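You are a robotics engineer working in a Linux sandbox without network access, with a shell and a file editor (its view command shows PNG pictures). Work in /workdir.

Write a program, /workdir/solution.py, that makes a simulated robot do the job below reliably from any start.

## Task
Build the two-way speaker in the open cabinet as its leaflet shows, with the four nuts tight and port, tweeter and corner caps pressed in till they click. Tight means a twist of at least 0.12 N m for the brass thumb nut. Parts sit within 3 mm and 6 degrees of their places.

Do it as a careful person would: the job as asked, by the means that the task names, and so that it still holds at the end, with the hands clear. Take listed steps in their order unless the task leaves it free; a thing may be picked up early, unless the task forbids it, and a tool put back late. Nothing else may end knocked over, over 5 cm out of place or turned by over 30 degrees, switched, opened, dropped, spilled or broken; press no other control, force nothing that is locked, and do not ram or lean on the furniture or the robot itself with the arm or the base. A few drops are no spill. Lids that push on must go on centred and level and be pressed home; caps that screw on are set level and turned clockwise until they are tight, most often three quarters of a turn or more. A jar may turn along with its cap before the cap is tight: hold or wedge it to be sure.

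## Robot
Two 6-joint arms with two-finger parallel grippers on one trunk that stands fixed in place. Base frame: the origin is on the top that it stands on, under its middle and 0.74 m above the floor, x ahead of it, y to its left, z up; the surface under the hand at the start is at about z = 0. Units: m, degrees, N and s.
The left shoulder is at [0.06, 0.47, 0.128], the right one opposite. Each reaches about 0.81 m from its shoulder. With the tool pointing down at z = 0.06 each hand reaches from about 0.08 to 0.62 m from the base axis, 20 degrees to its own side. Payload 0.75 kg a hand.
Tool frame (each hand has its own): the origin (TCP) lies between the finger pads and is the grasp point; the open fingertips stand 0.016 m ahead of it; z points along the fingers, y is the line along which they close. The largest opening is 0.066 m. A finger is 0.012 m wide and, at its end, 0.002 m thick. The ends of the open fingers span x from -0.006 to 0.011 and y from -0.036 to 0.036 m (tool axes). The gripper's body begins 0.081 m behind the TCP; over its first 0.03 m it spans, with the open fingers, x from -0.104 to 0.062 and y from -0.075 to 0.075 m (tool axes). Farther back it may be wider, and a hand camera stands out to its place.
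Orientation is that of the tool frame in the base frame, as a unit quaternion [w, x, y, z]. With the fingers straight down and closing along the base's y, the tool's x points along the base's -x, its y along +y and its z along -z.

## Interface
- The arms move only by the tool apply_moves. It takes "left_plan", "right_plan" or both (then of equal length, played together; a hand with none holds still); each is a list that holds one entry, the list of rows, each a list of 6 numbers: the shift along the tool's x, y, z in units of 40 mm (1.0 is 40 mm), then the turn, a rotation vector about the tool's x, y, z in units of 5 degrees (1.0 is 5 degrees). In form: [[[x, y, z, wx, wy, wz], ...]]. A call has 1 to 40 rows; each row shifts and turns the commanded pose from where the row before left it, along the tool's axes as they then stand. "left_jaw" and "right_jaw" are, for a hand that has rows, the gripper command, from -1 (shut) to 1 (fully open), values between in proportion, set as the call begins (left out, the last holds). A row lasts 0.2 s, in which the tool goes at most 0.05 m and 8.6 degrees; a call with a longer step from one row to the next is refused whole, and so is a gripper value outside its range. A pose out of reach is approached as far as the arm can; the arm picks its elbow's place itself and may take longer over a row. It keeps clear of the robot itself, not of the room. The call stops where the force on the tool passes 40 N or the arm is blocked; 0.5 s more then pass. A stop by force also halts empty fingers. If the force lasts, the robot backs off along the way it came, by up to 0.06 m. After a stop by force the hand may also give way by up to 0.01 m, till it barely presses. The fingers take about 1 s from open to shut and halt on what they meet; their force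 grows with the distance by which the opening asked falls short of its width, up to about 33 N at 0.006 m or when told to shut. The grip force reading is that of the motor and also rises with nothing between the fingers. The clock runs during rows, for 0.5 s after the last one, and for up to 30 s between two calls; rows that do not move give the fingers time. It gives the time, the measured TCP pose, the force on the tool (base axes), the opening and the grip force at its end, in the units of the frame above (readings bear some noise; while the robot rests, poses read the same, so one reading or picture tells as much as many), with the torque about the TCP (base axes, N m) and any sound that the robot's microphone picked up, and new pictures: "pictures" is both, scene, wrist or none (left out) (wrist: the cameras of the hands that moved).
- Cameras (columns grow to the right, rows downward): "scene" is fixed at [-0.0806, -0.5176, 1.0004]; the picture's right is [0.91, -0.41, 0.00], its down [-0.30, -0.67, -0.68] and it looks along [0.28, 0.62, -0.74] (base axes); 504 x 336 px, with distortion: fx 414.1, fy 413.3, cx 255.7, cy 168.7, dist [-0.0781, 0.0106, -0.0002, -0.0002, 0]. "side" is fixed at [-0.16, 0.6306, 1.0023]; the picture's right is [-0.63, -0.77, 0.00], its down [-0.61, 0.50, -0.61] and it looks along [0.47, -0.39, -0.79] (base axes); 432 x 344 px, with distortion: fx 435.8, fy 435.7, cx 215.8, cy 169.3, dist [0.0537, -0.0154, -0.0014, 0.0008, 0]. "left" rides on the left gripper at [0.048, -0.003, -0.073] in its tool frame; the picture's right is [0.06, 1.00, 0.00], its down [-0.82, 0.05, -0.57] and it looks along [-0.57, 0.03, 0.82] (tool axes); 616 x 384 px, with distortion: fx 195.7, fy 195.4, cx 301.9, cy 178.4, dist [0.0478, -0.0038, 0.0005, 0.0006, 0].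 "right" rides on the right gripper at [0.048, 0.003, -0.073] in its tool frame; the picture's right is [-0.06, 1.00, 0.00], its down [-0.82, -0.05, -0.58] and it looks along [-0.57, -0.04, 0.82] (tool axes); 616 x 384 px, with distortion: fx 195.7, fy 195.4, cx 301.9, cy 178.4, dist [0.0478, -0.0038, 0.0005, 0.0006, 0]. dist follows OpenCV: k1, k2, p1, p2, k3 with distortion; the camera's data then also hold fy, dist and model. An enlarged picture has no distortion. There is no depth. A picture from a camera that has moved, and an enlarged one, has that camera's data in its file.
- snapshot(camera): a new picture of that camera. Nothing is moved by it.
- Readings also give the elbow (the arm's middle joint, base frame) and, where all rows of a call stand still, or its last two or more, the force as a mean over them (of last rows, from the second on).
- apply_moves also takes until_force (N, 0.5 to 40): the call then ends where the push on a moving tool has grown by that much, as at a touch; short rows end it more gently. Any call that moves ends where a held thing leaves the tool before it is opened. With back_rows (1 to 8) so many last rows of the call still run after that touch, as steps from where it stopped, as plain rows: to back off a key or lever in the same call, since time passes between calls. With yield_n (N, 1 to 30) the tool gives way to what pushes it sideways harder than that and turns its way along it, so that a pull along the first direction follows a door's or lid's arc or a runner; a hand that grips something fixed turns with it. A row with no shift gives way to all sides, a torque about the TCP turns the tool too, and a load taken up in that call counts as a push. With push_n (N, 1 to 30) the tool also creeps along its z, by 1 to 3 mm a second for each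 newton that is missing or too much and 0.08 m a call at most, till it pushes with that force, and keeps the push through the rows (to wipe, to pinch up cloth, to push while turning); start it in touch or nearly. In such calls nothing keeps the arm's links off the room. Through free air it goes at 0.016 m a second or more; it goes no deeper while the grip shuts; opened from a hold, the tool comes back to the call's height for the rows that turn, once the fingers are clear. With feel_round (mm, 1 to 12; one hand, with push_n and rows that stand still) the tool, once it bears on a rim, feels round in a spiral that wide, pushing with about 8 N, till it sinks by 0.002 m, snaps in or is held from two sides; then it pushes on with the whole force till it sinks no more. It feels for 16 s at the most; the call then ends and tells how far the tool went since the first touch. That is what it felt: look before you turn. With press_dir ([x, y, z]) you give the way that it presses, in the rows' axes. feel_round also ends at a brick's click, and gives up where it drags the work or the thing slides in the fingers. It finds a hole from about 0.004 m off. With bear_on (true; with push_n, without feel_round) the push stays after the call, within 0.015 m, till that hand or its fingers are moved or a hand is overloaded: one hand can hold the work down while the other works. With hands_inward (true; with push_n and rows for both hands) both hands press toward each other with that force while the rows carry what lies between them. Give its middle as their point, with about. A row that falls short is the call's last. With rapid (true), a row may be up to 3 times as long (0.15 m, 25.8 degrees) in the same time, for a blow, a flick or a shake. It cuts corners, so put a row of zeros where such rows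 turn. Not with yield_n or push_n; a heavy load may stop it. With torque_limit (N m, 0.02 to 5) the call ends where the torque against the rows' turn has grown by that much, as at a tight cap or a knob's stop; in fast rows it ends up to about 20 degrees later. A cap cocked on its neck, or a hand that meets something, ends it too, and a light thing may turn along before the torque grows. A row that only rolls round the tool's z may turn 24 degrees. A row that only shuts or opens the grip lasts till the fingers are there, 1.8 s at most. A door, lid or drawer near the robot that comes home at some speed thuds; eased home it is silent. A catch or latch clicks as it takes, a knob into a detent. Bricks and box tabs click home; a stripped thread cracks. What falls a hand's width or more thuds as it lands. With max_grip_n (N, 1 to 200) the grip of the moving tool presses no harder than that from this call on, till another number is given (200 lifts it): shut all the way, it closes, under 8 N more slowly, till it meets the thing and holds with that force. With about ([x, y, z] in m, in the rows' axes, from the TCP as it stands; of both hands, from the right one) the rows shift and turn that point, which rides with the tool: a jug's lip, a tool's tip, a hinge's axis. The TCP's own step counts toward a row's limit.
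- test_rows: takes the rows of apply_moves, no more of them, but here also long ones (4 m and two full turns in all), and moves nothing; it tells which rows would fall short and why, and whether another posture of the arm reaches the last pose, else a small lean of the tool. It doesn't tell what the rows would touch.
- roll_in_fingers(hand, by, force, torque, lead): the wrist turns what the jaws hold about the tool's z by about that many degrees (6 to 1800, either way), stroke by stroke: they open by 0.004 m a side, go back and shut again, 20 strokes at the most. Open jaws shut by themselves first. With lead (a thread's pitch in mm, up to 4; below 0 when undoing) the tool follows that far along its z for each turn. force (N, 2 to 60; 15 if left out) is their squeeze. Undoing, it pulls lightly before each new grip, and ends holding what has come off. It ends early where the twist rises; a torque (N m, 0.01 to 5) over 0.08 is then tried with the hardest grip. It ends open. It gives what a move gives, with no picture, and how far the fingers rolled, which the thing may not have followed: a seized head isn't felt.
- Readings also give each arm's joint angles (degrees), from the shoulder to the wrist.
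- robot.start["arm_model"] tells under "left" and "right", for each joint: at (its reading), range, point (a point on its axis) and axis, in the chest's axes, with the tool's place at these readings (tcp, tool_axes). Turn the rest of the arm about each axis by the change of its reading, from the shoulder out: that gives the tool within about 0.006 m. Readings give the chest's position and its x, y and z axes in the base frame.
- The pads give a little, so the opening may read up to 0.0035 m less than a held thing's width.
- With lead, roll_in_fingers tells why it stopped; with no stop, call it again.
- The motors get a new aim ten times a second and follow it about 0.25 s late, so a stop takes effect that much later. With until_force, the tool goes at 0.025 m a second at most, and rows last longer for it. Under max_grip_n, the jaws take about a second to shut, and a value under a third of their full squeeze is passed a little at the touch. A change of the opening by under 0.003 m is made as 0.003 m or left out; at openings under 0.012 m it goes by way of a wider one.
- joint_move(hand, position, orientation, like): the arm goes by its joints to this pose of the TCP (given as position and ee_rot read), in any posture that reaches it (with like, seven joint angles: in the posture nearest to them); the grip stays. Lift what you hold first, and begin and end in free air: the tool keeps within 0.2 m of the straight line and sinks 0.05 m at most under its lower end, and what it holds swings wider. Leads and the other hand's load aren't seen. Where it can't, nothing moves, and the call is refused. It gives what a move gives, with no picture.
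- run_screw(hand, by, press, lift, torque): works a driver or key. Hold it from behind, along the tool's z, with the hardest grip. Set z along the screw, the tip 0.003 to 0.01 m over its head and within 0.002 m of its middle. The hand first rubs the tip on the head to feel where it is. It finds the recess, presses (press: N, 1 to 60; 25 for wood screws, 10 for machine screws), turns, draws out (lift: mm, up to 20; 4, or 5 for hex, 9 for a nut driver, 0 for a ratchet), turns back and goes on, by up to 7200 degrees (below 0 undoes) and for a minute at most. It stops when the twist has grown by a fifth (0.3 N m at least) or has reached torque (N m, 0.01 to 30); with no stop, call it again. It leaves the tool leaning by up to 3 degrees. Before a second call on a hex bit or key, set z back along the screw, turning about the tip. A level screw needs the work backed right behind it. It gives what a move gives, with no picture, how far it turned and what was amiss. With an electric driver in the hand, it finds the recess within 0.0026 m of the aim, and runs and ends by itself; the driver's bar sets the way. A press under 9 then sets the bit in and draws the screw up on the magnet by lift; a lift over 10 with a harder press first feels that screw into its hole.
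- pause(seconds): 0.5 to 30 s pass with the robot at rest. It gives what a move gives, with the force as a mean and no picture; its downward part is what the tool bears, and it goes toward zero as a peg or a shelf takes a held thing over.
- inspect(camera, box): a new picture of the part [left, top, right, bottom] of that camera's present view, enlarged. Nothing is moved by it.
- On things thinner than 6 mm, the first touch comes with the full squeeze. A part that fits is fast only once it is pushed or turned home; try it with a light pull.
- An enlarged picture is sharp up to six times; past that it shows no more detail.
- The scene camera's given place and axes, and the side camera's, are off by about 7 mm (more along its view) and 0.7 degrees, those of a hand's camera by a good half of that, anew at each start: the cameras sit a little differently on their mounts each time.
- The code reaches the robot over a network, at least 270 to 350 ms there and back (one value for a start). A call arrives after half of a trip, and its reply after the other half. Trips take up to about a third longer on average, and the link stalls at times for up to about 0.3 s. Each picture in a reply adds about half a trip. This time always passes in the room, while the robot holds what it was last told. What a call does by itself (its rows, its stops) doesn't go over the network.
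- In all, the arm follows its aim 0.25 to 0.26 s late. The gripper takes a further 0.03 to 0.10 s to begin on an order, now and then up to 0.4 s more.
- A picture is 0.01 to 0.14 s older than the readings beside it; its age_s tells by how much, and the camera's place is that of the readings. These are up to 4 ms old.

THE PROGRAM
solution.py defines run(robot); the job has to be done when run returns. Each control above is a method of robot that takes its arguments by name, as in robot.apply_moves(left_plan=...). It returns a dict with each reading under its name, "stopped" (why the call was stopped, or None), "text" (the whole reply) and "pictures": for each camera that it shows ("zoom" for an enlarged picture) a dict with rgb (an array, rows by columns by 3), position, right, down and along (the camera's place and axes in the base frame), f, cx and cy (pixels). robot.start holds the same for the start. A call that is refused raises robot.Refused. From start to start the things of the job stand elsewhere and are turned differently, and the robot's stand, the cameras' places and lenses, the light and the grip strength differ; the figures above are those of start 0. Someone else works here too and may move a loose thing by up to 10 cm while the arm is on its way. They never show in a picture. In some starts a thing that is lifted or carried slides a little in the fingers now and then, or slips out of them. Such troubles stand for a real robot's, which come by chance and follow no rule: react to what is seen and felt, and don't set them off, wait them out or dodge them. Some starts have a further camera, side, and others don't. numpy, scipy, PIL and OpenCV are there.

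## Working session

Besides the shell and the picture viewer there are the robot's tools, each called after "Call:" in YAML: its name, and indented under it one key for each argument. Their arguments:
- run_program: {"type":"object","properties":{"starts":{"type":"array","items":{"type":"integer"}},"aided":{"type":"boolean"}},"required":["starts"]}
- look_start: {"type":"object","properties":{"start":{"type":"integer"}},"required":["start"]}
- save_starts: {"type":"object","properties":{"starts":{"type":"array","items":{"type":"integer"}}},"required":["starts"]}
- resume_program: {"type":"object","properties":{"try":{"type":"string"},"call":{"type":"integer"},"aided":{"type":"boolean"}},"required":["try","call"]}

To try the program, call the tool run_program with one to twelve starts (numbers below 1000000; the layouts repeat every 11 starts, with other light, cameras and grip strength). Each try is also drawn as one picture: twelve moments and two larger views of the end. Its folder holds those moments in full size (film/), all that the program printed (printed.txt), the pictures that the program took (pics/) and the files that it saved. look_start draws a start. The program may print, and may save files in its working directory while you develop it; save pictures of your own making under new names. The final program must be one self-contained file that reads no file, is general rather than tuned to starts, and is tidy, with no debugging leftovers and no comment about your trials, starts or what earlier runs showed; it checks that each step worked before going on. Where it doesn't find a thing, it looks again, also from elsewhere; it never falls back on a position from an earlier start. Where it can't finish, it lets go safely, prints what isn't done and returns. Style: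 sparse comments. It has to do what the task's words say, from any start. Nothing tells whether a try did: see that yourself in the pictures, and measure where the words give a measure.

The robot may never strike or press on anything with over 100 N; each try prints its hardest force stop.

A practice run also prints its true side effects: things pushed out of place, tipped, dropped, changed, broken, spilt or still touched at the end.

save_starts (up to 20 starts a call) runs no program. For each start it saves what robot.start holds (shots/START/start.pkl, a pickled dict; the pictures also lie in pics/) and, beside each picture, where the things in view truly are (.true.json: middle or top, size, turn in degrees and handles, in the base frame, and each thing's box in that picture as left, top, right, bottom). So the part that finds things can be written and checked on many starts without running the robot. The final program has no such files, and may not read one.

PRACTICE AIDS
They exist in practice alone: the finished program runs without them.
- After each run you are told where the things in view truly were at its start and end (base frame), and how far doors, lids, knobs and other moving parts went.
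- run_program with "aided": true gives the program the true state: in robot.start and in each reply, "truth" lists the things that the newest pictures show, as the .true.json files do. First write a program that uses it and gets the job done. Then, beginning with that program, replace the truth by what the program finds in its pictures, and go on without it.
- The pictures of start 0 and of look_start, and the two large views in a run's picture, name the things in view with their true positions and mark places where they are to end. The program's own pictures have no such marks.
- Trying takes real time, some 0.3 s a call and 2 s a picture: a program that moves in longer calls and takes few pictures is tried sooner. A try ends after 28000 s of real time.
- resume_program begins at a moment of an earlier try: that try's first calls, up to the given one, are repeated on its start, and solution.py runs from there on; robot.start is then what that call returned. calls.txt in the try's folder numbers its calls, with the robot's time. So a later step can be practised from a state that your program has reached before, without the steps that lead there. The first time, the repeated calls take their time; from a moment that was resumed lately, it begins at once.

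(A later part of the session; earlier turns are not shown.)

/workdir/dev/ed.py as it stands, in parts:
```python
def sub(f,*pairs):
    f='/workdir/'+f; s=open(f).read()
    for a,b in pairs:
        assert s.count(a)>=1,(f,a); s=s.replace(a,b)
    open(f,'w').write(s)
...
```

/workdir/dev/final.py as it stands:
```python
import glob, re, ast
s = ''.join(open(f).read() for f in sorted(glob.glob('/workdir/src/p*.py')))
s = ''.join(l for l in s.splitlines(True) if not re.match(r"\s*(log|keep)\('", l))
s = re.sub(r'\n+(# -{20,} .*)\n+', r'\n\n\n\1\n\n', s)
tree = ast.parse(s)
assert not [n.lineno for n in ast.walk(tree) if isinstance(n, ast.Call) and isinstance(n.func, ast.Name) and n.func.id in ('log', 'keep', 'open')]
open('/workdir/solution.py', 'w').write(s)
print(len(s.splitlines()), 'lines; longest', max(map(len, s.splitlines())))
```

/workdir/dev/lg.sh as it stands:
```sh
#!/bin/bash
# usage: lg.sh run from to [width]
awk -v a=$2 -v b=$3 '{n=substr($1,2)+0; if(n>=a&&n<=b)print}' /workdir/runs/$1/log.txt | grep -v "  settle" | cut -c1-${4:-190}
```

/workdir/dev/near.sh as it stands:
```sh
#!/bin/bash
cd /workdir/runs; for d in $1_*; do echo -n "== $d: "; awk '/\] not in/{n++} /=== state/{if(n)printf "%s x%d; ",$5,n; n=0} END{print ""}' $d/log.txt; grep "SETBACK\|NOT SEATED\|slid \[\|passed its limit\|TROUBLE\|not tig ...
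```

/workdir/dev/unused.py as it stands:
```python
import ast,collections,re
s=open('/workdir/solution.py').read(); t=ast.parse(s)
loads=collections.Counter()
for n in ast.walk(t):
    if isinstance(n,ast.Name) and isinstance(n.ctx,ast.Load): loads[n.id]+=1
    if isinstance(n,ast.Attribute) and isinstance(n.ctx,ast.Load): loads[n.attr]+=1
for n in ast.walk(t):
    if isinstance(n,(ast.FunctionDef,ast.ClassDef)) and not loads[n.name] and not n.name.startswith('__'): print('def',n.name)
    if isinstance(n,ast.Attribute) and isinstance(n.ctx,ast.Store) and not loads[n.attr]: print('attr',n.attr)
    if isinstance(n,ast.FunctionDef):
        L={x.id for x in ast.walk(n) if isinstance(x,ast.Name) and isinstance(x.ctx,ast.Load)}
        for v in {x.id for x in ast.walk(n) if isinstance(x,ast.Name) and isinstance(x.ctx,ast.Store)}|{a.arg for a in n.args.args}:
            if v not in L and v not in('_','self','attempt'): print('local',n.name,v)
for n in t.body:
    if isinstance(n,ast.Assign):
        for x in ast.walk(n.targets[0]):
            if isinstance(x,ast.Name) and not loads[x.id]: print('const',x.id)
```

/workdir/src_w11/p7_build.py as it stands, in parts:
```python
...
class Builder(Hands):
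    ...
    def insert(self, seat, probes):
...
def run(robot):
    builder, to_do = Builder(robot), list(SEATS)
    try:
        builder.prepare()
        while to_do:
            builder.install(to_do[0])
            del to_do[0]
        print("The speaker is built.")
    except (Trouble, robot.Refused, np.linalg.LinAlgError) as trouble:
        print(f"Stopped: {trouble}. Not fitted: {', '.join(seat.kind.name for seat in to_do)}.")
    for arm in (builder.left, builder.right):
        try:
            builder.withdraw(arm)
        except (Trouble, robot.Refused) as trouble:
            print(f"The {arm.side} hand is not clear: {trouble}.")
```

```bash
cd /workdir && cut -c1-190 runs/051_start109/log.txt
```

```text
[90 243s] sight damping block 0.24 14 [ 0.   -4.88  0.09]
[92 248s] identify damping block [(1.76, array([450., 133.]))]
[94 252s] examine damping block [(0, 1, 0.61), (1, -39, 0.39), (2, -58, 0.28)] [450.51 135.37]
[97 263s] examine damping block [(0, 15, 0.71), (1, -47, 0.27), (2, -50, 0.35)] [450.16 135.13]
[100 278s] sight damping block 0.71 41 [0.3  0.54 0.28]
[104 285s]   settle [-0.83  0.72 -2.61] [ 0.06 -0.08 -0.34 -0.21  0.21 -0.15] [ 48.79  49.69  53.1  -21.22  92.1   58.81]
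[107 290s]   settle [ 0.05 -0.39 -0.74] [-0.07 -0.07 -0.03  0.1   0.13  0.28] [ 48.66  49.69  53.41 -20.91  92.02  59.24]
[107 290s] take damping block left spin 0.0 pitch -12.0 skew 12.0 cant -24.0 room 4.24 miss 0.39 high 0.74
[108 291s] shut 46.1 28.8
[109 293s]   ~ apply_moves {'stopped': 'stopped in row 2 (left hand): the force on the tool passed its limit at 40 N (the readings are from after the stop); the commanded pose is now the mea
[112 294s] held damping block 0.92 44 [ 7.67 -5.21 -4.37] [-15.78   2.98   0.89]
[115 304s] held damping block 1.0 47 [-2.26  0.03  0.92] [ 2.09 -0.94 -0.49]
[117 309s] set down damping block [212.    89.48   0.78]
[121 314s] examine damping block [(0, 58, 1.0), (1, -10, 0.55), (2, -26, 0.48)] [211.83  89.75]
[123 319s] sight damping block 1.0 58 [0.12 0.06 0.1 ]
[127 326s]   settle [-0.05  0.22 -0.53] [ 0.02 -0.07  0.   -0.03 -0.02  0.05] [ 67.04  19.49 100.98   2.21  61.19 -21.58]
[127 326s] take damping block left spin 180.0 pitch 0.0 skew 0.0 cant 0.0 room 44.79 miss 0.22 high 0.53
[128 327s] shut 38.9 28.6
[131 330s] held damping block 1.0 48 [0.03 0.21 0.1 ] [0.19 0.03 0.1 ]
[133 337s] held damping block 1.0 48 [ 0.   -0.17  0.38] [-0.41 -0.23 -0.07]
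[134 337s] speaker 0.96 1.0 52 [-0.45 -0.53  0.  ] [ 0.   -0.    0.11]
[137 342s] held damping block 0.98 47 [-0.02 -0.02  0.04] [-0.01  0.22  0.02]
[138 342s] speaker 0.92 0.94 44 [-0.17  0.61  0.01] [ 0.   -0.   -0.04]
[141 347s]   settle [1.2  1.68 0.04] [ 0.11 -0.05  0.06  0.32 -0.04  0.04] [30.61 24.28 89.81 -4.28 71.11 31.12]
[144 352s]   settle [-0.39 -0.23  0.66] [-0.01 -0.06  0.23 -0.1  -0.36  0.02] [30.49 24.28 89.98 -4.7  70.78 31.1 ]
[145 355s] lower -0.4 [ 0.2  -0.66  0.81] [1.3, 0.0, 4.7] 38.9
[146 355s] held damping block 1.0 48 [ 0.09 -0.   -0.15] [0.01 0.11 0.04]
[147 356s] lower -2.0 [ 0.22 -0.51  1.97] [2.7, -2.4, 10.4] 38.9
[151 361s] speaker 0.93 0.95 54 [ 0.14 -0.11  0.  ] [ 0.   -0.   -0.12]
[152 361s] seat both 1.0 [-0.59 -0.93  0.  ] 1.0 [-0.59 -0.8  -0.01]
[152 361s] seat damping block 1.0 58 [-0.59 -0.93  0.  ] [ 0.   -0.    0.11]
[152 361s] === state block wall 237
```

```bash
cd /workdir && python3 - <<'E'
import sys; sys.path.insert(0,'dev')
from ed import sub
sub('src/p7_build.py',("except (Trouble, robot.Refused, np.linalg.LinAlgError) as trouble:","except (Trouble, robot.Refused, ValueError, cv2.error) as trouble:"))
import numpy as np; print(issubclass(np.linalg.LinAlgError, ValueError))
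E
python3 dev/final.py; awk 'length>120' solution.py; ./build.sh full
```

```text
True
2246 lines; longest 120
```

Call:
run_program:
  starts: [117,118,119,120,121,122,123,124,125,126,127]

```text
start 117: the program ran to its end; ended at 2129 s after 1173 calls; force stops 0; side effects: none; picture: runs/052_start117/film.png
truly, at the start (base frame, m): open speaker cabinet middle [0.335, 0.198, 0.049], turned -89.0 degrees; crossover board middle [0.108, 0.225, 0.013], turned -178.0 degrees; wooden brace middle [0.448, 0.514, 0.015], turned -135.0 degrees; damping block middle [0.65, -0.076, 0.015], turned 93.0 degrees; damping block middle [0.441, -0.107, 0.015], turned -90.0 degrees; speaker baffle middle [0.335, 0.366, 0.026], turned -94.0 degrees; square woofer middle [0.248, 0.034, 0.028], turned 82.0 degrees; orange washer middle [0.093, 0.004, 0.003], turned -88.0 degrees; orange washer middle [0.423, -0.053, 0.003], turned -139.0 degrees; orange washer middle [0.486, 0.099, 0.003], turned 165.0 degrees; orange washer middle [0.151, 0.115, 0.003], turned 144.0 degrees; port tube middle [0.357, -0.113, 0.024], turned -92.0 degrees; dome tweeter middle [0.439, 0.018, 0.014], turned -104.0 degrees; brass thumb nut middle [0.559, -0.125, 0.006], turned 18.0 degrees; grey corner cap middle [0.119, 0.305, 0.007], turned -10.0 degrees; brass thumb nut middle [0.5, -0.023, 0.006], turned 180.0 degrees
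truly, at the end (base frame, m): open speaker cabinet middle [0.331, 0.201, 0.049], turned -89.0 degrees; crossover board middle [0.283, 0.201, 0.026], turned 91.0 degrees; wooden brace middle [0.343, 0.202, 0.063], turned 91.0 degrees; damping block middle [0.391, 0.177, 0.024], turned -89.0 degrees; damping block middle [0.39, 0.229, 0.024], turned -90.0 degrees; speaker baffle middle [0.33, 0.202, 0.094], turned -90.0 degrees; square woofer middle [0.29, 0.202, 0.075], turned 91.0 degrees; orange washer middle [0.253, 0.164, 0.094], turned -118.0 degrees; orange washer middle [0.329, 0.164, 0.094], turned -63.0 degrees; orange washer middle [0.252, 0.239, 0.094], turned -161.0 degrees; port tube middle [0.393, 0.17, 0.073], turned -61.0 degrees; dome tweeter middle [0.392, 0.23, 0.089], turned -73.0 degrees; brass thumb nut middle [0.329, 0.164, 0.103], turned 78.0 degrees; grey corner cap middle [0.23, 0.26, 0.096], turned 22.0 degrees; brass thumb nut middle [0.328, 0.24, 0.103], turned -29.0 degrees; grey corner cap middle [0.231, 0.14, 0.096], turned 0.0 degrees
The speaker is built.

start 118: the program ran to its end; ended at 2243 s after 1256 calls; force stops 0; side effects: none; picture: runs/052_start118/film.png
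truly, at the start (base frame, m): open speaker cabinet middle [0.318, 0.188, 0.049], turned 92.0 degrees; crossover board middle [0.357, -0.172, 0.013], turned 3.0 degrees; wooden brace middle [0.089, 0.258, 0.015], turned 80.0 degrees; damping block middle [0.481, 0.072, 0.015], turned -87.0 degrees; damping block middle [0.494, -0.007, 0.015], turned -108.0 degrees; speaker baffle middle [0.361, 0.401, 0.025], turned -6.0 degrees; square woofer middle [0.357, 0.022, 0.028], turned -91.0 degrees; orange washer middle [0.122, -0.031, 0.003], turned -177.0 degrees; orange washer middle [0.201, 0.017, 0.003], turned -56.0 degrees; orange washer middle [0.135, 0.065, 0.003], turned -159.0 degrees; orange washer middle [0.206, -0.054, 0.003], turned -157.0 degrees; port tube middle [0.336, -0.085, 0.024], turned -63.0 degrees; dome tweeter middle [0.523, -0.119, 0.014], turned -79.0 degrees; brass thumb nut middle [0.087, 0.026, 0.006], turned 155.0 degrees; grey corner cap middle [0.244, 0.472, 0.007], turned -110.0 degrees; brass thumb nut middle [0.506, 0.127, 0.006], turned -142.0 degrees
truly, at the end (base frame, m): open speaker cabinet middle [0.316, 0.193, 0.049], turned 94.0 degrees; wooden brace middle [0.304, 0.193, 0.063], turned 94.0 degrees; damping block middle [0.257, 0.162, 0.024], turned -86.0 degrees; damping block middle [0.254, 0.214, 0.024], turned -86.0 degrees; speaker baffle middle [0.316, 0.193, 0.094], turned 94.0 degrees; square woofer middle [0.355, 0.197, 0.075], turned 4.0 degrees; orange washer middle [0.321, 0.156, 0.094], turned 127.0 degrees; orange washer middle [0.397, 0.161, 0.094], turned -124.0 degrees; port tube middle [0.252, 0.22, 0.073], turned 31.0 degrees; dome tweeter middle [0.256, 0.16, 0.089], turned -29.0 degrees; brass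 thumb nut middle [0.397, 0.161, 0.103], turned 38.0 degrees; grey corner cap middle [0.42, 0.14, 0.096], turned -150.0 degrees; brass thumb nut middle [0.391, 0.237, 0.103], turned 4.0 degrees; grey corner cap middle [0.212, 0.246, 0.096], turned 145.0 degrees; brass thumb nut middle [0.321, 0.155, 0.103], turned -7.0 degrees; grey corner cap middle [0.412, 0.259, 0.096], turned -155.0 degrees
The speaker is built.

start 119: the program ran to its end; ended at 2091 s after 1169 calls; force stops 0; side effects: none; picture: runs/052_start119/film.png
truly, at the start (base frame, m): open speaker cabinet middle [0.363, 0.187, 0.049], turned -91.0 degrees; crossover board middle [0.169, 0.126, 0.013], turned -155.0 degrees; wooden brace middle [0.407, 0.505, 0.015], turned -1.0 degrees; damping block middle [0.47, 0.069, 0.015], turned -93.0 degrees; damping block middle [0.473, -0.184, 0.015], turned 99.0 degrees; speaker baffle middle [0.392, 0.36, 0.024], turned -86.0 degrees; square woofer middle [0.327, 0.034, 0.028], turned -94.0 degrees; orange washer middle [0.252, -0.067, 0.003], turned -16.0 degrees; orange washer middle [0.391, -0.068, 0.003], turned 52.0 degrees; orange washer middle [0.035, -0.07, 0.003], turned -39.0 degrees; orange washer middle [0.246, -0.01, 0.003], turned -128.0 degrees; port tube middle [0.126, -0.033, 0.024], turned -129.0 degrees; dome tweeter middle [0.67, -0.062, 0.014], turned 49.0 degrees; brass thumb nut middle [0.419, 0.009, 0.006], turned 117.0 degrees; grey corner cap middle [0.136, 0.266, 0.007], turned -161.0 degrees; brass thumb nut middle [0.141, 0.04, 0.006], turned 55.0 degrees
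truly, at the end (base frame, m): open speaker cabinet middle [0.356, 0.195, 0.049], turned -92.0 degrees; crossover board middle [0.309, 0.197, 0.026], turned -92.0 degrees; wooden brace middle [0.368, 0.195, 0.063], turned -92.0 degrees; damping block middle [0.417, 0.219, 0.024], turned -92.0 degrees; damping block middle [0.414, 0.167, 0.024], turned 88.0 degrees; speaker baffle middle [0.356, 0.195, 0.094], turned -92.0 degrees; square woofer middle [0.315, 0.196, 0.075], turned -92.0 degrees; orange washer middle [0.277, 0.159, 0.094], turned -161.0 degrees; port tube middle [0.417, 0.161, 0.073], turned -147.0 degrees; dome tweeter middle [0.419, 0.221, 0.089], turned 123.0 degrees; brass thumb nut middle [0.356, 0.233, 0.103], turned -153.0 degrees; grey corner cap middle [0.254, 0.138, 0.096], turned 137.0 degrees; brass thumb nut middle [0.28, 0.235, 0.103], turned 53.0 degrees; grey corner cap middle [0.454, 0.131, 0.096], turned -81.0 degrees; brass thumb nut middle [0.353, 0.157, 0.103], turned -27.0 degrees; grey corner cap middle [0.259, 0.258, 0.096], turned -95.0 degrees
The speaker is built.

start 120: the program ran to its end; ended at 2332 s after 1328 calls; force stops 0; side effects: none; picture: runs/052_start120/film.png
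truly, at the start (base frame, m): open speaker cabinet middle [0.378, 0.242, 0.049], turned -93.0 degrees; crossover board middle [0.101, 0.162, 0.013], turned -27.0 degrees; wooden brace middle [0.494, 0.545, 0.015], turned 156.0 degrees; damping block middle [0.479, 0.124, 0.015], turned -98.0 degrees; damping block middle [0.49, 0.05, 0.015], turned -90.0 degrees; speaker baffle middle [0.369, 0.422, 0.026], turned -91.0 degrees; square woofer middle [0.374, 0.097, 0.028], turned -83.0 degrees; orange washer middle [0.287, 0.037, 0.003], turned 67.0 degrees; orange washer middle [0.372, -0.127, 0.003], turned 143.0 degrees; orange washer middle [0.265, -0.105, 0.003], turned 96.0 degrees; orange washer middle [0.396, 0.015, 0.003], turned -135.0 degrees; port tube middle [0.479, -0.017, 0.024], turned 53.0 degrees; dome tweeter middle [0.155, -0.14, 0.014], turned -126.0 degrees; brass thumb nut middle [0.179, 0.357, 0.006], turned 52.0 degrees; grey corner cap middle [0.208, 0.273, 0.007], turned 106.0 degrees; brass thumb nut middle [0.272, 0.138, 0.006], turned 95.0 degrees
truly, at the end (base frame, m): open speaker cabinet middle [0.369, 0.248, 0.049], turned -94.0 degrees; crossover board middle [0.321, 0.252, 0.026], turned -94.0 degrees; wooden brace middle [0.381, 0.247, 0.063], turned 86.0 degrees; damping block middle [0.43, 0.271, 0.024], turned -94.0 degrees; damping block middle [0.426, 0.219, 0.024], turned -94.0 degrees; speaker baffle middle [0.369, 0.248, 0.094], turned -95.0 degrees; square woofer middle [0.329, 0.252, 0.075], turned -5.0 degrees; port tube middle [0.428, 0.211, 0.073], turned 78.0 degrees; dome tweeter middle [0.433, 0.271, 0.089], turned -131.0 degrees; brass thumb nut middle [0.295, 0.293, 0.103], turned 62.0 degrees; grey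 corner cap middle [0.265, 0.196, 0.096], turned -4.0 degrees; brass thumb nut middle [0.288, 0.217, 0.103], turned 15.0 degrees; grey corner cap middle [0.274, 0.316, 0.096], turned 82.0 degrees; brass thumb nut middle [0.364, 0.211, 0.103], turned -27.0 degrees; grey corner cap middle [0.473, 0.3, 0.096], turned 89.0 degrees; brass thumb nut middle [0.37, 0.286, 0.103], turned -110.0 degrees
The speaker is built.

start 121: the program ran to its end; ended at 1843 s after 1038 calls; force stops 0; side effects: none; picture: runs/052_start121/film.png
truly, at the start (base frame, m): open speaker cabinet middle [0.378, 0.306, 0.049], turned -92.0 degrees; crossover board middle [0.084, 0.141, 0.013], turned 17.0 degrees; wooden brace middle [0.478, 0.625, 0.015], turned -180.0 degrees; damping block middle [0.257, 0.179, 0.015], turned 60.0 degrees; damping block middle [0.483, 0.115, 0.015], turned -120.0 degrees; speaker baffle middle [0.395, 0.513, 0.022], turned -92.0 degrees; square woofer middle [0.373, 0.147, 0.028], turned -95.0 degrees; orange washer middle [0.178, 0.181, 0.003], turned -175.0 degrees; orange washer middle [0.283, -0.08, 0.003], turned -157.0 degrees; orange washer middle [0.177, 0.016, 0.003], turned -62.0 degrees; orange washer middle [0.168, 0.132, 0.003], turned 95.0 degrees; port tube middle [0.363, 0.009, 0.024], turned 180.0 degrees; dome tweeter middle [0.344, -0.078, 0.014], turned 179.0 degrees; brass thumb nut middle [0.312, -0.002, 0.006], turned 174.0 degrees; grey corner cap middle [0.203, 0.334, 0.007], turned -37.0 degrees; brass thumb nut middle [0.226, 0.079, 0.006], turned -62.0 degrees
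truly, at the end (base frame, m): open speaker cabinet middle [0.38, 0.309, 0.049], turned -92.0 degrees; crossover board middle [0.331, 0.311, 0.026], turned 88.0 degrees; wooden brace middle [0.392, 0.309, 0.063], turned 88.0 degrees; damping block middle [0.44, 0.333, 0.024], turned -92.0 degrees; damping block middle [0.439, 0.282, 0.024], turned -92.0 degrees; speaker baffle middle [0.379, 0.309, 0.094], turned -92.0 degrees; square woofer middle [0.339, 0.31, 0.075], turned -92.0 degrees; port tube middle [0.44, 0.275, 0.073], turned -149.0 degrees; dome tweeter middle [0.442, 0.335, 0.089], turned -138.0 degrees; grey corner cap middle [0.482, 0.366, 0.096], turned 155.0 degrees; brass thumb nut middle [0.3, 0.274, 0.103], turned -149.0 degrees; grey corner cap middle [0.477, 0.246, 0.096], turned 170.0 degrees; brass thumb nut middle [0.302, 0.35, 0.103], turned 98.0 degrees; grey corner cap middle [0.278, 0.252, 0.096], turned -106.0 degrees; brass thumb nut middle [0.376, 0.272, 0.103], turned 162.0 degrees; grey corner cap middle [0.282, 0.372, 0.096], turned -152.0 degrees
The speaker is built.

start 122: the program ran to its end; ended at 1923 s after 1101 calls; force stops 0; side effects: none; picture: runs/052_start122/film.png
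truly, at the start (base frame, m): open speaker cabinet middle [0.24, 0.206, 0.049], turned 93.0 degrees; crossover board middle [0.255, 0.019, 0.013], turned -94.0 degrees; wooden brace middle [0.488, 0.292, 0.015], turned 71.0 degrees; damping block middle [0.491, 0.172, 0.015], turned -7.0 degrees; damping block middle [0.274, -0.098, 0.015], turned -74.0 degrees; speaker baffle middle [0.245, 0.438, 0.026], turned 176.0 degrees; square woofer middle [0.357, 0.036, 0.028], turned -90.0 degrees; orange washer middle [0.523, -0.165, 0.003], turned 76.0 degrees; orange washer middle [0.192, 0.029, 0.003], turned -102.0 degrees; orange washer middle [0.461, -0.099, 0.003], turned -127.0 degrees; orange washer middle [0.195, -0.09, 0.003], turned 52.0 degrees; port tube middle [0.617, -0.078, 0.024], turned 8.0 degrees; dome tweeter middle [0.381, -0.129, 0.014], turned -141.0 degrees; brass thumb nut middle [0.518, -0.117, 0.006], turned 24.0 degrees; grey corner cap middle [0.384, 0.249, 0.007], turned -146.0 degrees; brass thumb nut middle [0.406, 0.12, 0.006], turned 42.0 degrees
truly, at the end (base frame, m): open speaker cabinet middle [0.236, 0.212, 0.049], turned 92.0 degrees; crossover board middle [0.285, 0.213, 0.026], turned -88.0 degrees; wooden brace middle [0.224, 0.211, 0.063], turned 92.0 degrees; damping block middle [0.177, 0.182, 0.024], turned 92.0 degrees; damping block middle [0.176, 0.234, 0.024], turned 92.0 degrees; speaker baffle middle [0.237, 0.212, 0.094], turned 92.0 degrees; square woofer middle [0.277, 0.213, 0.075], turned -89.0 degrees; orange washer middle [0.238, 0.249, 0.094], turned 167.0 degrees; orange washer middle [0.316, 0.176, 0.094], turned -70.0 degrees; orange washer middle [0.24, 0.174, 0.094], turned -146.0 degrees; orange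 washer middle [0.313, 0.252, 0.094], turned 173.0 degrees; port tube middle [0.174, 0.242, 0.073], turned 26.0 degrees; dome tweeter middle [0.176, 0.182, 0.089], turned -125.0 degrees; brass thumb nut middle [0.237, 0.25, 0.103], turned 51.0 degrees; grey corner cap middle [0.334, 0.275, 0.096], turned -86.0 degrees; brass thumb nut middle [0.313, 0.252, 0.103], turned 133.0 degrees
The speaker is built.

start 123: the program ran to its end; ended at 2021 s after 1143 calls; force stops 0; side effects: none; picture: runs/052_start123/film.png
truly, at the start (base frame, m): open speaker cabinet middle [0.35, 0.198, 0.049], turned -90.0 degrees; crossover board middle [0.124, -0.151, 0.013], turned 4.0 degrees; wooden brace middle [0.296, 0.49, 0.015], turned 171.0 degrees; damping block middle [0.611, -0.114, 0.015], turned -157.0 degrees; damping block middle [0.485, 0.053, 0.015], turned -95.0 degrees; speaker baffle middle [0.325, 0.366, 0.026], turned -96.0 degrees; square woofer middle [0.335, 0.045, 0.028], turned -54.0 degrees; orange washer middle [0.241, 0.097, 0.003], turned -31.0 degrees; orange washer middle [0.469, 0.003, 0.003], turned 84.0 degrees; orange washer middle [0.254, -0.165, 0.003], turned -127.0 degrees; orange washer middle [0.488, -0.18, 0.003], turned 66.0 degrees; port tube middle [0.363, -0.181, 0.024], turned -68.0 degrees; dome tweeter middle [0.216, -0.082, 0.014], turned -93.0 degrees; brass thumb nut middle [0.462, -0.101, 0.006], turned -41.0 degrees; grey corner cap middle [0.503, 0.388, 0.007], turned -158.0 degrees; brass thumb nut middle [0.326, -0.066, 0.006], turned -162.0 degrees
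truly, at the end (base frame, m): open speaker cabinet middle [0.348, 0.199, 0.049], turned -91.0 degrees; crossover board middle [0.3, 0.2, 0.026], turned -91.0 degrees; wooden brace middle [0.361, 0.198, 0.063], turned 89.0 degrees; damping block middle [0.407, 0.173, 0.024], turned -91.0 degrees; damping block middle [0.408, 0.225, 0.024], turned -91.0 degrees; speaker baffle middle [0.347, 0.2, 0.094], turned -91.0 degrees; square woofer middle [0.308, 0.201, 0.075], turned -91.0 degrees; orange washer middle [0.27, 0.239, 0.094], turned 15.0 degrees; orange washer middle [0.27, 0.163, 0.094], turned 8.0 degrees; orange washer middle [0.346, 0.238, 0.094], turned 25.0 degrees; orange washer middle [0.345, 0.162, 0.094], turned 156.0 degrees; port tube middle [0.409, 0.167, 0.073], turned -38.0 degrees; dome tweeter middle [0.41, 0.227, 0.089], turned -108.0 degrees; brass thumb nut middle [0.345, 0.162, 0.103], turned -11.0 degrees; grey corner cap middle [0.448, 0.138, 0.096], turned 142.0 degrees; brass thumb nut middle [0.346, 0.238, 0.103], turned -26.0 degrees
The speaker is built.

start 124: the program ran to its end; ended at 2229 s after 1237 calls; force stops 0; side effects: none; picture: runs/052_start124/film.png
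truly, at the start (base frame, m): open speaker cabinet middle [0.406, 0.183, 0.049], turned -90.0 degrees; crossover board middle [0.202, 0.359, 0.013], turned -153.0 degrees; wooden brace middle [0.563, 0.507, 0.015], turned 59.0 degrees; damping block middle [0.474, 0.033, 0.015], turned 69.0 degrees; damping block middle [0.14, 0.085, 0.015], turned 20.0 degrees; speaker baffle middle [0.405, 0.351, 0.026], turned -89.0 degrees; square woofer middle [0.35, 0.009, 0.028], turned -166.0 degrees; orange washer middle [0.103, -0.143, 0.003], turned 89.0 degrees; orange washer middle [0.163, -0.088, 0.003], turned 15.0 degrees; orange washer middle [0.354, -0.085, 0.003], turned 7.0 degrees; orange washer middle [0.471, -0.172, 0.003], turned -69.0 degrees; port tube middle [0.299, -0.101, 0.024], turned -99.0 degrees; dome tweeter middle [0.607, -0.099, 0.014], turned 11.0 degrees; brass thumb nut middle [0.442, -0.057, 0.006], turned 88.0 degrees; grey corner cap middle [0.236, 0.452, 0.007], turned -10.0 degrees; brass thumb nut middle [0.536, -0.09, 0.006], turned 170.0 degrees
truly, at the end (base frame, m): open speaker cabinet middle [0.401, 0.187, 0.049], turned -89.0 degrees; crossover board middle [0.353, 0.185, 0.026], turned 92.0 degrees; wooden brace middle [0.413, 0.187, 0.063], turned -89.0 degrees; damping block middle [0.46, 0.162, 0.024], turned -89.0 degrees; damping block middle [0.46, 0.215, 0.024], turned 91.0 degrees; speaker baffle middle [0.401, 0.187, 0.094], turned -89.0 degrees; square woofer middle [0.361, 0.187, 0.075], turned -179.0 degrees; orange washer middle [0.323, 0.148, 0.094], turned 45.0 degrees; orange washer middle [0.323, 0.224, 0.094], turned 47.0 degrees; orange washer middle [0.398, 0.225, 0.094], turned 144.0 degrees; orange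 washer middle [0.399, 0.15, 0.094], turned -10.0 degrees; port tube middle [0.463, 0.156, 0.073], turned -82.0 degrees; dome tweeter middle [0.462, 0.216, 0.089], turned 59.0 degrees; brass thumb nut middle [0.398, 0.225, 0.103], turned -148.0 degrees; grey corner cap middle [0.3, 0.245, 0.096], turned -54.0 degrees; brass thumb nut middle [0.399, 0.149, 0.103], turned -128.0 degrees
The speaker is built.

start 125: the program ran to its end; ended at 2100 s after 1178 calls; force stops 0; side effects: none; picture: runs/052_start125/film.png
truly, at the start (base frame, m): open speaker cabinet middle [0.36, 0.19, 0.049], turned -90.0 degrees; crossover board middle [0.161, 0.248, 0.013], turned -158.0 degrees; wooden brace middle [0.455, 0.469, 0.015], turned -8.0 degrees; damping block middle [0.181, 0.151, 0.015], turned 109.0 degrees; damping block middle [0.617, -0.112, 0.015], turned 161.0 degrees; speaker baffle middle [0.358, 0.349, 0.026], turned -89.0 degrees; square woofer middle [0.341, 0.039, 0.028], turned 177.0 degrees; orange washer middle [0.266, -0.169, 0.003], turned 6.0 degrees; orange washer middle [0.257, -0.104, 0.003], turned 25.0 degrees; orange washer middle [0.263, 0.054, 0.003], turned 153.0 degrees; orange washer middle [0.491, -0.075, 0.003], turned 130.0 degrees; port tube middle [0.435, -0.127, 0.024], turned 30.0 degrees; dome tweeter middle [0.186, 0.061, 0.014], turned 168.0 degrees; brass thumb nut middle [0.43, 0.054, 0.006], turned -122.0 degrees; grey corner cap middle [0.274, 0.515, 0.007], turned -4.0 degrees; brass thumb nut middle [0.149, -0.15, 0.006], turned 70.0 degrees
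truly, at the end (base frame, m): open speaker cabinet middle [0.358, 0.193, 0.049], turned -91.0 degrees; crossover board middle [0.31, 0.194, 0.026], turned -92.0 degrees; wooden brace middle [0.37, 0.193, 0.063], turned -91.0 degrees; damping block middle [0.416, 0.166, 0.024], turned -91.0 degrees; speaker baffle middle [0.358, 0.193, 0.094], turned -91.0 degrees; square woofer middle [0.319, 0.195, 0.075], turned 179.0 degrees; orange washer middle [0.357, 0.232, 0.094], turned 148.0 degrees; orange washer middle [0.356, 0.155, 0.094], turned -175.0 degrees; port tube middle [0.42, 0.16, 0.073], turned 30.0 degrees; dome tweeter middle [0.421, 0.22, 0.089], turned 152.0 degrees; brass thumb nut middle [0.281, 0.233, 0.103], turned -118.0 degrees; grey corner cap middle [0.256, 0.135, 0.096], turned -141.0 degrees; brass thumb nut middle [0.357, 0.231, 0.103], turned 157.0 degrees; grey corner cap middle [0.459, 0.251, 0.096], turned -112.0 degrees; brass thumb nut middle [0.355, 0.155, 0.103], turned -24.0 degrees; grey corner cap middle [0.259, 0.255, 0.096], turned 91.0 degrees
The speaker is built.

start 126: the program ran to its end; ended at 2248 s after 1235 calls; force stops 1, the hardest at 40 N; side effects: none; picture: runs/052_start126/film.png
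truly, at the start (base frame, m): open speaker cabinet middle [0.367, 0.201, 0.049], turned -95.0 degrees; crossover board middle [0.183, 0.079, 0.013], turned -109.0 degrees; wooden brace middle [0.506, 0.476, 0.015], turned 79.0 degrees; damping block middle [0.451, 0.011, 0.015], turned -91.0 degrees; damping block middle [0.483, -0.071, 0.015], turned 180.0 degrees; speaker baffle middle [0.264, 0.445, 0.026], turned -168.0 degrees; square woofer middle [0.306, 0.042, 0.028], turned 90.0 degrees; orange washer middle [0.155, 0.225, 0.003], turned -145.0 degrees; orange washer middle [0.392, 0.053, 0.003], turned -114.0 degrees; orange washer middle [0.321, -0.126, 0.003], turned 48.0 degrees; orange washer middle [0.505, -0.159, 0.003], turned 16.0 degrees; port tube middle [0.56, -0.065, 0.024], turned 93.0 degrees; dome tweeter middle [0.259, -0.137, 0.014], turned -92.0 degrees; brass thumb nut middle [0.389, 0.005, 0.006], turned 81.0 degrees; grey corner cap middle [0.143, 0.328, 0.007], turned -120.0 degrees; brass thumb nut middle [0.414, -0.08, 0.006], turned 84.0 degrees
truly, at the end (base frame, m): open speaker cabinet middle [0.359, 0.207, 0.049], turned -96.0 degrees; crossover board middle [0.312, 0.212, 0.026], turned -96.0 degrees; wooden brace middle [0.371, 0.207, 0.063], turned -96.0 degrees; damping block middle [0.422, 0.227, 0.024], turned -96.0 degrees; damping block middle [0.416, 0.175, 0.024], turned -96.0 degrees; speaker baffle middle [0.36, 0.208, 0.094], turned -96.0 degrees; square woofer middle [0.32, 0.213, 0.075], turned 173.0 degrees; orange washer middle [0.287, 0.254, 0.094], turned -121.0 degrees; orange washer middle [0.278, 0.179, 0.094], turned 164.0 degrees; orange washer middle [0.361, 0.246, 0.094], turned -169.0 degrees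; orange washer middle [0.353, 0.17, 0.094], turned 85.0 degrees; port tube middle [0.418, 0.169, 0.073], turned 120.0 degrees; dome tweeter middle [0.424, 0.229, 0.089], turned -84.0 degrees; brass thumb nut middle [0.278, 0.178, 0.103], turned -31.0 degrees; grey corner cap middle [0.266, 0.278, 0.096], turned -113.0 degrees; brass thumb nut middle [0.362, 0.246, 0.103], turned -125.0 degrees
The speaker is built.

start 127: the program ran to its end; ended at 2290 s after 1238 calls; force stops 1, the hardest at 40 N; side effects: none; picture: runs/052_start127/film.png
truly, at the start (base frame, m): open speaker cabinet middle [0.36, 0.19, 0.049], turned -90.0 degrees; crossover board middle [0.056, 0.12, 0.013], turned -69.0 degrees; wooden brace middle [0.474, 0.505, 0.015], turned 21.0 degrees; damping block middle [0.485, 0.044, 0.015], turned -108.0 degrees; damping block middle [0.386, -0.143, 0.015], turned -149.0 degrees; speaker baffle middle [0.268, 0.355, 0.026], turned -89.0 degrees; square woofer middle [0.381, 0.012, 0.028], turned -93.0 degrees; orange washer middle [0.18, -0.072, 0.003], turned -63.0 degrees; orange washer middle [0.16, 0.025, 0.003], turned -75.0 degrees; orange washer middle [0.212, -0.033, 0.003], turned 27.0 degrees; orange washer middle [0.497, -0.161, 0.003], turned 108.0 degrees; port tube middle [0.542, -0.078, 0.024], turned 75.0 degrees; dome tweeter middle [0.634, -0.11, 0.014], turned -90.0 degrees; brass thumb nut middle [0.165, 0.095, 0.006], turned -171.0 degrees; grey corner cap middle [0.46, 0.308, 0.007], turned 150.0 degrees; brass thumb nut middle [0.306, -0.104, 0.006], turned 69.0 degrees
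truly, at the end (base frame, m): open speaker cabinet middle [0.422, 0.205, 0.049], turned -90.0 degrees; crossover board middle [0.375, 0.205, 0.026], turned -90.0 degrees; wooden brace middle [0.435, 0.205, 0.063], turned -90.0 degrees; damping block middle [0.482, 0.232, 0.024], turned -90.0 degrees; damping block middle [0.483, 0.18, 0.024], turned -90.0 degrees; speaker baffle middle [0.422, 0.206, 0.094], turned -90.0 degrees; square woofer middle [0.382, 0.205, 0.075], turned -90.0 degrees; orange washer middle [0.344, 0.244, 0.094], turned -49.0 degrees; port tube middle [0.484, 0.174, 0.073], turned 78.0 degrees; dome tweeter middle [0.484, 0.234, 0.089], turned -44.0 degrees; brass thumb nut middle [0.344, 0.168, 0.103], turned 115.0 degrees; grey corner cap middle [0.523, 0.146, 0.096], turned 177.0 degrees; brass thumb nut middle [0.42, 0.168, 0.103], turned 82.0 degrees; grey corner cap middle [0.522, 0.266, 0.096], turned 142.0 degrees; brass thumb nut middle [0.42, 0.244, 0.103], turned -117.0 degrees; grey corner cap middle [0.323, 0.145, 0.096], turned 40.0 degrees
The speaker is built.
```

```bash
cd /workdir && cp -r src src_w12 2>/dev/null; bash dev/near.sh 052 | tail -60
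```

```text
== 052_start117: nut x1; 
== 052_start118: port x1; washer x2; nut x1; nut x1; cap x1; 
== 052_start119: washer x1; washer x1; 
== 052_start120: port x1; washer x1; cap x2; 
[76 180s] SETBACK the crossover is not where it was in the fingers
== 052_start121: crossover x1; cap x1; cap x1; 
== 052_start122: washer x1; 
== 052_start123: 
== 052_start124: washer x1; nut x1; nut x1; 
== 052_start125: washer x1; washer x1; 
== 052_start126: washer x1; 
[468 882s] SETBACK the washer hangs askew in the fingers
[785 1458s] slid [0.25, 0.12, 0.09, 0.22, 0.18, -0.11]
[789 1461s] NOT SEATED False
[1147 2100s]   ~ apply_moves {'stopped': 'stopped in row 3 (left hand): the force on the tool passed its limit at 40 N (the readings are fro
== 052_start127: port x1; washer x1; nut x1; 
[555 1063s] SETBACK the washer hangs askew in the fingers
[1213 2251s]   ~ apply_moves {'stopped': 'stopped in row 3 (left hand): the force on the tool passed its limit at 40 N (the readings are fro
[1218 2256s] NOT SEATED False
```

```bash
cd /workdir && python3 dev/final.py; awk 'length>120' solution.py; python3 dev/unused.py; wc -l solution.py; grep -n "open(\|pickle\|imwrite\|log(\|keep(" solution.py | head
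```

```text
2246 lines; longest 120
def run
local model eye
2246 solution.py
882:    r, g, b = np.moveaxis(np.log(colours + 8), -1, 0)
```

```bash
cd /workdir && ls && wc -l solution.py src/*.py && bash dev/lg.sh 052_start127 1195 1235 260
```

```text
__pycache__
build.sh
dev
pics
runs
shots
solution.py
src
src_w10
src_w11
src_w12
src_w5
src_w6
src_w7
src_w8
src_w9
start0
  2246 solution.py
   101 src/p0_geo.py
   197 src/p1_arm.py
   197 src/p2_view.py
   333 src/p3_parts.py
   127 src/p3b_spots.py
   247 src/p4_bench.py
   355 src/p5_scout.py
   312 src/p6_hands.py
   414 src/p7_build.py
  4529 total
[1195 2223s] lower 1.4 [ 0.26  0.06 -0.38] [3.3, -2.1, 10.2] 16.8
[1196 2223s] held corner cap 1.0 21 [-0.01 -0.01  0.  ] [ 0.01 -0.09  0.  ]
[1197 2225s] lower -0.7 [0.28 0.13 1.7 ] [1.9, -0.8, 10.1] 16.8
[1206 2240s] press [ 59.98 100.58  91.68] [7.7, -6.2, 4.5] 0.0
[1207 2242s] press [58.04 97.86 90.81] [1.5, -1.7, 6.6] 0.0
[1208 2243s] press [57.87 97.87 90.76] [10.1, -8.3, 12.8] 0.0
[1209 2245s] press [57.33 97.27 91.04] [14.1, -10.4, 16.1] 0.0
[1210 2246s] press [56.34 96.39 90.67] [13.2, -10.0, 19.5] 0.0
[1211 2248s] press [55.21 95.4  90.64] [10.7, -9.4, 23.1] 0.0
[1212 2250s] press [54.7  94.91 90.59] [11.6, -9.4, 28.5] 0.0
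[1213 2251s]   ~ apply_moves {'stopped': 'stopped in row 3 (left hand): the force on the tool passed its limit at 40 N (the readings are from after the stop); the commanded pose is now the measured one'}
[1217 2256s] speaker 0.72 0.77 47 [ 0.77 -1.57  0.  ] [ 0.   -0.    0.17]
[1218 2256s] seat both 0.89 [1.16 1.21 0.01] 1.0 [0.37 1.12 1.43]
[1218 2256s] seat corner cap 1.0 38 [0.37 1.12 1.43] [-0.01  0.   -0.  ]
[1218 2256s] NOT SEATED False
[1230 2276s]   ~ apply_moves {'heard': 'snap'}
[1230 2276s] press [61.77 99.31 90.13] [2.7, -2.3, 13.9] 0.0
[1234 2281s] speaker 0.84 0.89 46 [-0.49  0.18  0.  ] [ 0.   -0.   -0.14]
[1235 2281s] seat both 1.0 [0.26 1.24 0.  ] 1.0 [0.08 1.21 0.4 ]
[1235 2281s] seat corner cap 1.0 38 [0.26 1.24 0.  ] [-0.  0. -0.]
[1235 2281s] === state cap wall 2933
```

```bash
cd /workdir && bash dev/lg.sh 052_start126 1130 1160 260; ls -d */052* 2>/dev/null | head -20
```

```text
[1139 2087s] press [-61.04  99.99  91.84] [11.1, -4.3, 6.9] 0.0
[1140 2088s] press [-61.03  99.98  91.88] [7.7, -4.6, 7.7] 0.0
[1141 2090s] press [-61.29  99.61  91.68] [10.4, -3.6, 12.8] 0.0
[1142 2092s] press [-61.51  99.24  91.46] [9.3, -3.0, 14.0] 0.0
[1143 2093s] press [-61.58  99.15  91.46] [10.7, -4.7, 17.1] 0.0
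[1144 2095s] press [-61.66  98.94  91.34] [16.8, -8.7, 24.4] 0.0
[1145 2097s] press [-61.69  98.85  91.35] [11.6, -4.0, 24.1] 0.0
[1146 2098s] press [-61.76  98.76  91.26] [16.8, -8.4, 30.9] 0.0
[1147 2100s]   ~ apply_moves {'stopped': 'stopped in row 3 (left hand): the force on the tool passed its limit at 40 N (the readings are from after the stop); the commanded pose is now the measured one', 'heard': 'snap'}
[1151 2104s] speaker 0.99 0.99 80 [ 0.09 -1.34 -0.  ] [0.   0.   0.28]
[1152 2104s] seat both 0.95 [-0.13  0.25  0.  ] 0.95 [-0.26  0.26  0.29]
[1152 2104s] seat corner cap 0.95 36 [-0.12  0.25  0.  ] [ 0.  0. -0.]
[1152 2104s] === state cap wall 2824
runs/052_start117
runs/052_start118
runs/052_start119
runs/052_start120
runs/052_start121
runs/052_start122
runs/052_start123
runs/052_start124
runs/052_start125
runs/052_start126
runs/052_start127
```

```bash
cd /workdir && ls runs/052_start127 | head -20; grep -n "cabinet\|speaker" runs/052_start127/printed.txt | cut -c1-170 | head -90
```

```text
calls.txt
film
film.png
k
log.txt
pics
printed.txt
solution.py
st
1:The speaker is built.
```

```bash
cd /workdir && grep -n "cabinet\|speaker\|=== state" runs/052_start127/log.txt | cut -c1-150 | head -130
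```

```text
53:[94 241s] === state survey wall 229
60:[107 280s] speaker 0.91 0.99 79 [0.3  0.02 0.02] [0.   0.   0.04]
62:[111 285s] speaker 0.82 0.97 60 [0.22 0.37 0.02] [0.   0.   0.15]
68:[124 305s] speaker 0.78 0.95 68 [-0.02 -0.06  0.02] [ 0.    0.   -0.04]
71:[125 305s] === state crossover wall 278
87:[160 370s] speaker 0.91 1.0 53 [-0.36 -0.26  0.01] [ 0.    0.   -0.25]
89:[164 375s] speaker 0.81 0.94 44 [-0.36  0.13  0.02] [ 0.   -0.   -0.17]
96:[180 400s] speaker 0.93 0.95 55 [ 0.12 -0.07  0.01] [ 0.   -0.    0.06]
99:[181 400s] === state block wall 355
114:[214 472s] speaker 0.98 1.0 41 [ 0.2  -0.11 -0.  ] [-0.   -0.    0.25]
116:[218 478s] speaker 0.86 1.0 25 [-0.17  0.81  0.01] [ 0.   -0.   -0.06]
123:[234 502s] speaker 0.91 0.97 29 [ 0.37 -0.47  0.01] [0.   0.   0.01]
126:[235 502s] === state block wall 435
135:[254 539s] speaker 0.9 0.98 57 [ 0.08 -0.2   0.02] [-0.    0.   -0.01]
147:[278 576s] speaker 0.99 1.0 80 [0.22 0.17 0.01] [0.   0.   0.02]
150:[279 576s] === state brace wall 496
164:[305 619s] speaker 0.84 0.95 124 [0.08 0.32 0.06] [-0.   -0.    0.27]
167:[306 619s] === state baffle wall 544
193:[369 752s] speaker 0.75 0.92 84 [ 0.04 -0.11  0.02] [-0.   -0.   -0.07]
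195:[373 756s] speaker 0.67 0.87 75 [-0.06  0.    0.02] [ 0.   -0.    0.13]
205:[396 792s] speaker 0.82 0.9 171 [-0.18 -0.65  0.01] [-0.  -0.   0.1]
208:[397 792s] === state tweeter wall 681
224:[434 874s] speaker 0.93 0.93 90 [-0.23 -0.3   0.02] [-0.   -0.   -0.23]
226:[438 878s] speaker 0.88 0.92 73 [0.31 0.16 0.03] [-0.   -0.    0.01]
233:[453 903s] speaker 0.93 0.95 92 [-0.59 -0.51  0.  ] [ 0.   -0.   -0.38]
235:[457 907s] speaker 0.89 0.92 75 [0.38 0.05 0.02] [-0. -0. -0.]
252:[489 960s] speaker 0.9 0.93 124 [-0.55 -0.39  0.02] [-0.   -0.    0.07]
255:[490 960s] === state port wall 890
271:[521 1009s] speaker 0.9 0.93 197 [-0.18 -0.11 -0.01] [-0.   -0.    0.07]
274:[522 1009s] === state woofer wall 947
283:[541 1043s] speaker 0.94 0.95 130 [-0.1   0.   -0.02] [ 0.   -0.   -0.02]
294:[566 1084s] speaker 0.81 0.91 306 [-0.03 -0.09 -0.  ] [-0.    0.    0.16]
301:[579 1107s] speaker 0.7 0.91 97 [-0.09  0.26  0.02] [-0.    0.   -0.18]
307:[591 1125s] speaker 0.74 0.9 109 [-0.2  -0.79  0.01] [-0.   -0.   -0.21]
310:[592 1125s] === state washer wall 1069
318:[608 1154s] speaker 0.75 0.98 83 [ 0.78 -0.24 -0.  ] [0.   0.   0.28]
325:[623 1177s] speaker 0.7 0.98 86 [ 0.43  0.36 -0.  ] [-0.    0.   -0.18]
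328:[624 1177s] === state washer wall 1122
335:[637 1203s] speaker 0.63 0.88 109 [-0.45  0.1  -0.01] [-0.   0.   0.3]
341:[649 1221s] speaker 0.82 0.96 122 [ 0.29 -0.2  -0.  ] [ 0.   -0.   -0.14]
344:[650 1221s] === state washer wall 1190
360:[687 1295s] speaker 0.8 0.94 157 [ 0.31 -0.34 -0.01] [0.   0.   0.05]
368:[705 1322s] speaker 0.79 0.94 138 [ 0.44 -0.36  0.  ] [0.   0.   0.05]
371:[706 1322s] === state washer wall 1299
379:[722 1350s] speaker 0.84 0.95 108 [ 0.01 -0.42  0.01] [-0.   -0.   -0.21]
404:[778 1458s] speaker 0.77 0.99 112 [ 0.04  0.02 -0.03] [-0.   -0.    0.26]
407:[779 1458s] === state nut wall 1634
414:[792 1485s] speaker 0.99 1.0 97 [ 0.12 -0.04 -0.01] [ 0.    0.   -0.14]
420:[803 1501s] speaker 0.97 0.99 93 [-0.33  0.19 -0.01] [ 0.    0.   -0.09]
446:[862 1614s] speaker 0.85 0.99 126 [ 1.3   0.58 -0.01] [-0.   0.  -0.5]
449:[863 1614s] === state nut wall 1944
465:[900 1690s] speaker 0.84 0.95 124 [-0.48  0.17  0.02] [ 0.   -0.   -0.34]
491:[959 1804s] speaker 0.86 0.95 163 [0.14 0.42 0.02] [-0.   -0.    1.22]
494:[960 1804s] === state nut wall 2244
509:[994 1872s] speaker 0.8 0.97 139 [ 0.31  0.13 -0.01] [0.   0.   0.02]
534:[1051 1983s] speaker 0.81 0.93 132 [0.48 0.24 0.  ] [-0.    0.    0.06]
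537:[1052 1983s] === state nut wall 2532
544:[1065 2010s] speaker 0.87 0.92 72 [-0.2  -0.14  0.  ] [-0.   -0.   -0.36]
555:[1088 2044s] speaker 0.76 0.89 105 [-0.98 -1.11 -0.01] [-0.    0.    0.02]
558:[1089 2044s] === state cap wall 2616
565:[1102 2070s] speaker 0.85 0.96 41 [ 0.    0.69 -0.  ] [0.   0.   0.01]
574:[1123 2103s] speaker 0.82 1.0 51 [-0.79 -0.89 -0.01] [0.   0.   0.07]
577:[1124 2103s] === state cap wall 2685
585:[1140 2133s] speaker 0.97 0.97 61 [-0.85  0.39  0.  ] [ 0.    0.   -0.07]
599:[1172 2182s] speaker 0.97 1.0 72 [ 0.72 -0.1   0.  ] [ 0.    0.   -0.04]
602:[1173 2182s] === state cap wall 2782
609:[1186 2207s] speaker 0.85 0.91 39 [0.18 0.35 0.  ] [ 0.   -0.   -0.15]
625:[1217 2256s] speaker 0.72 0.77 47 [ 0.77 -1.57  0.  ] [ 0.   -0.    0.17]
633:[1234 2281s] speaker 0.84 0.89 46 [-0.49  0.18  0.  ] [ 0.   -0.   -0.14]
636:[1235 2281s] === state cap wall 2933
```

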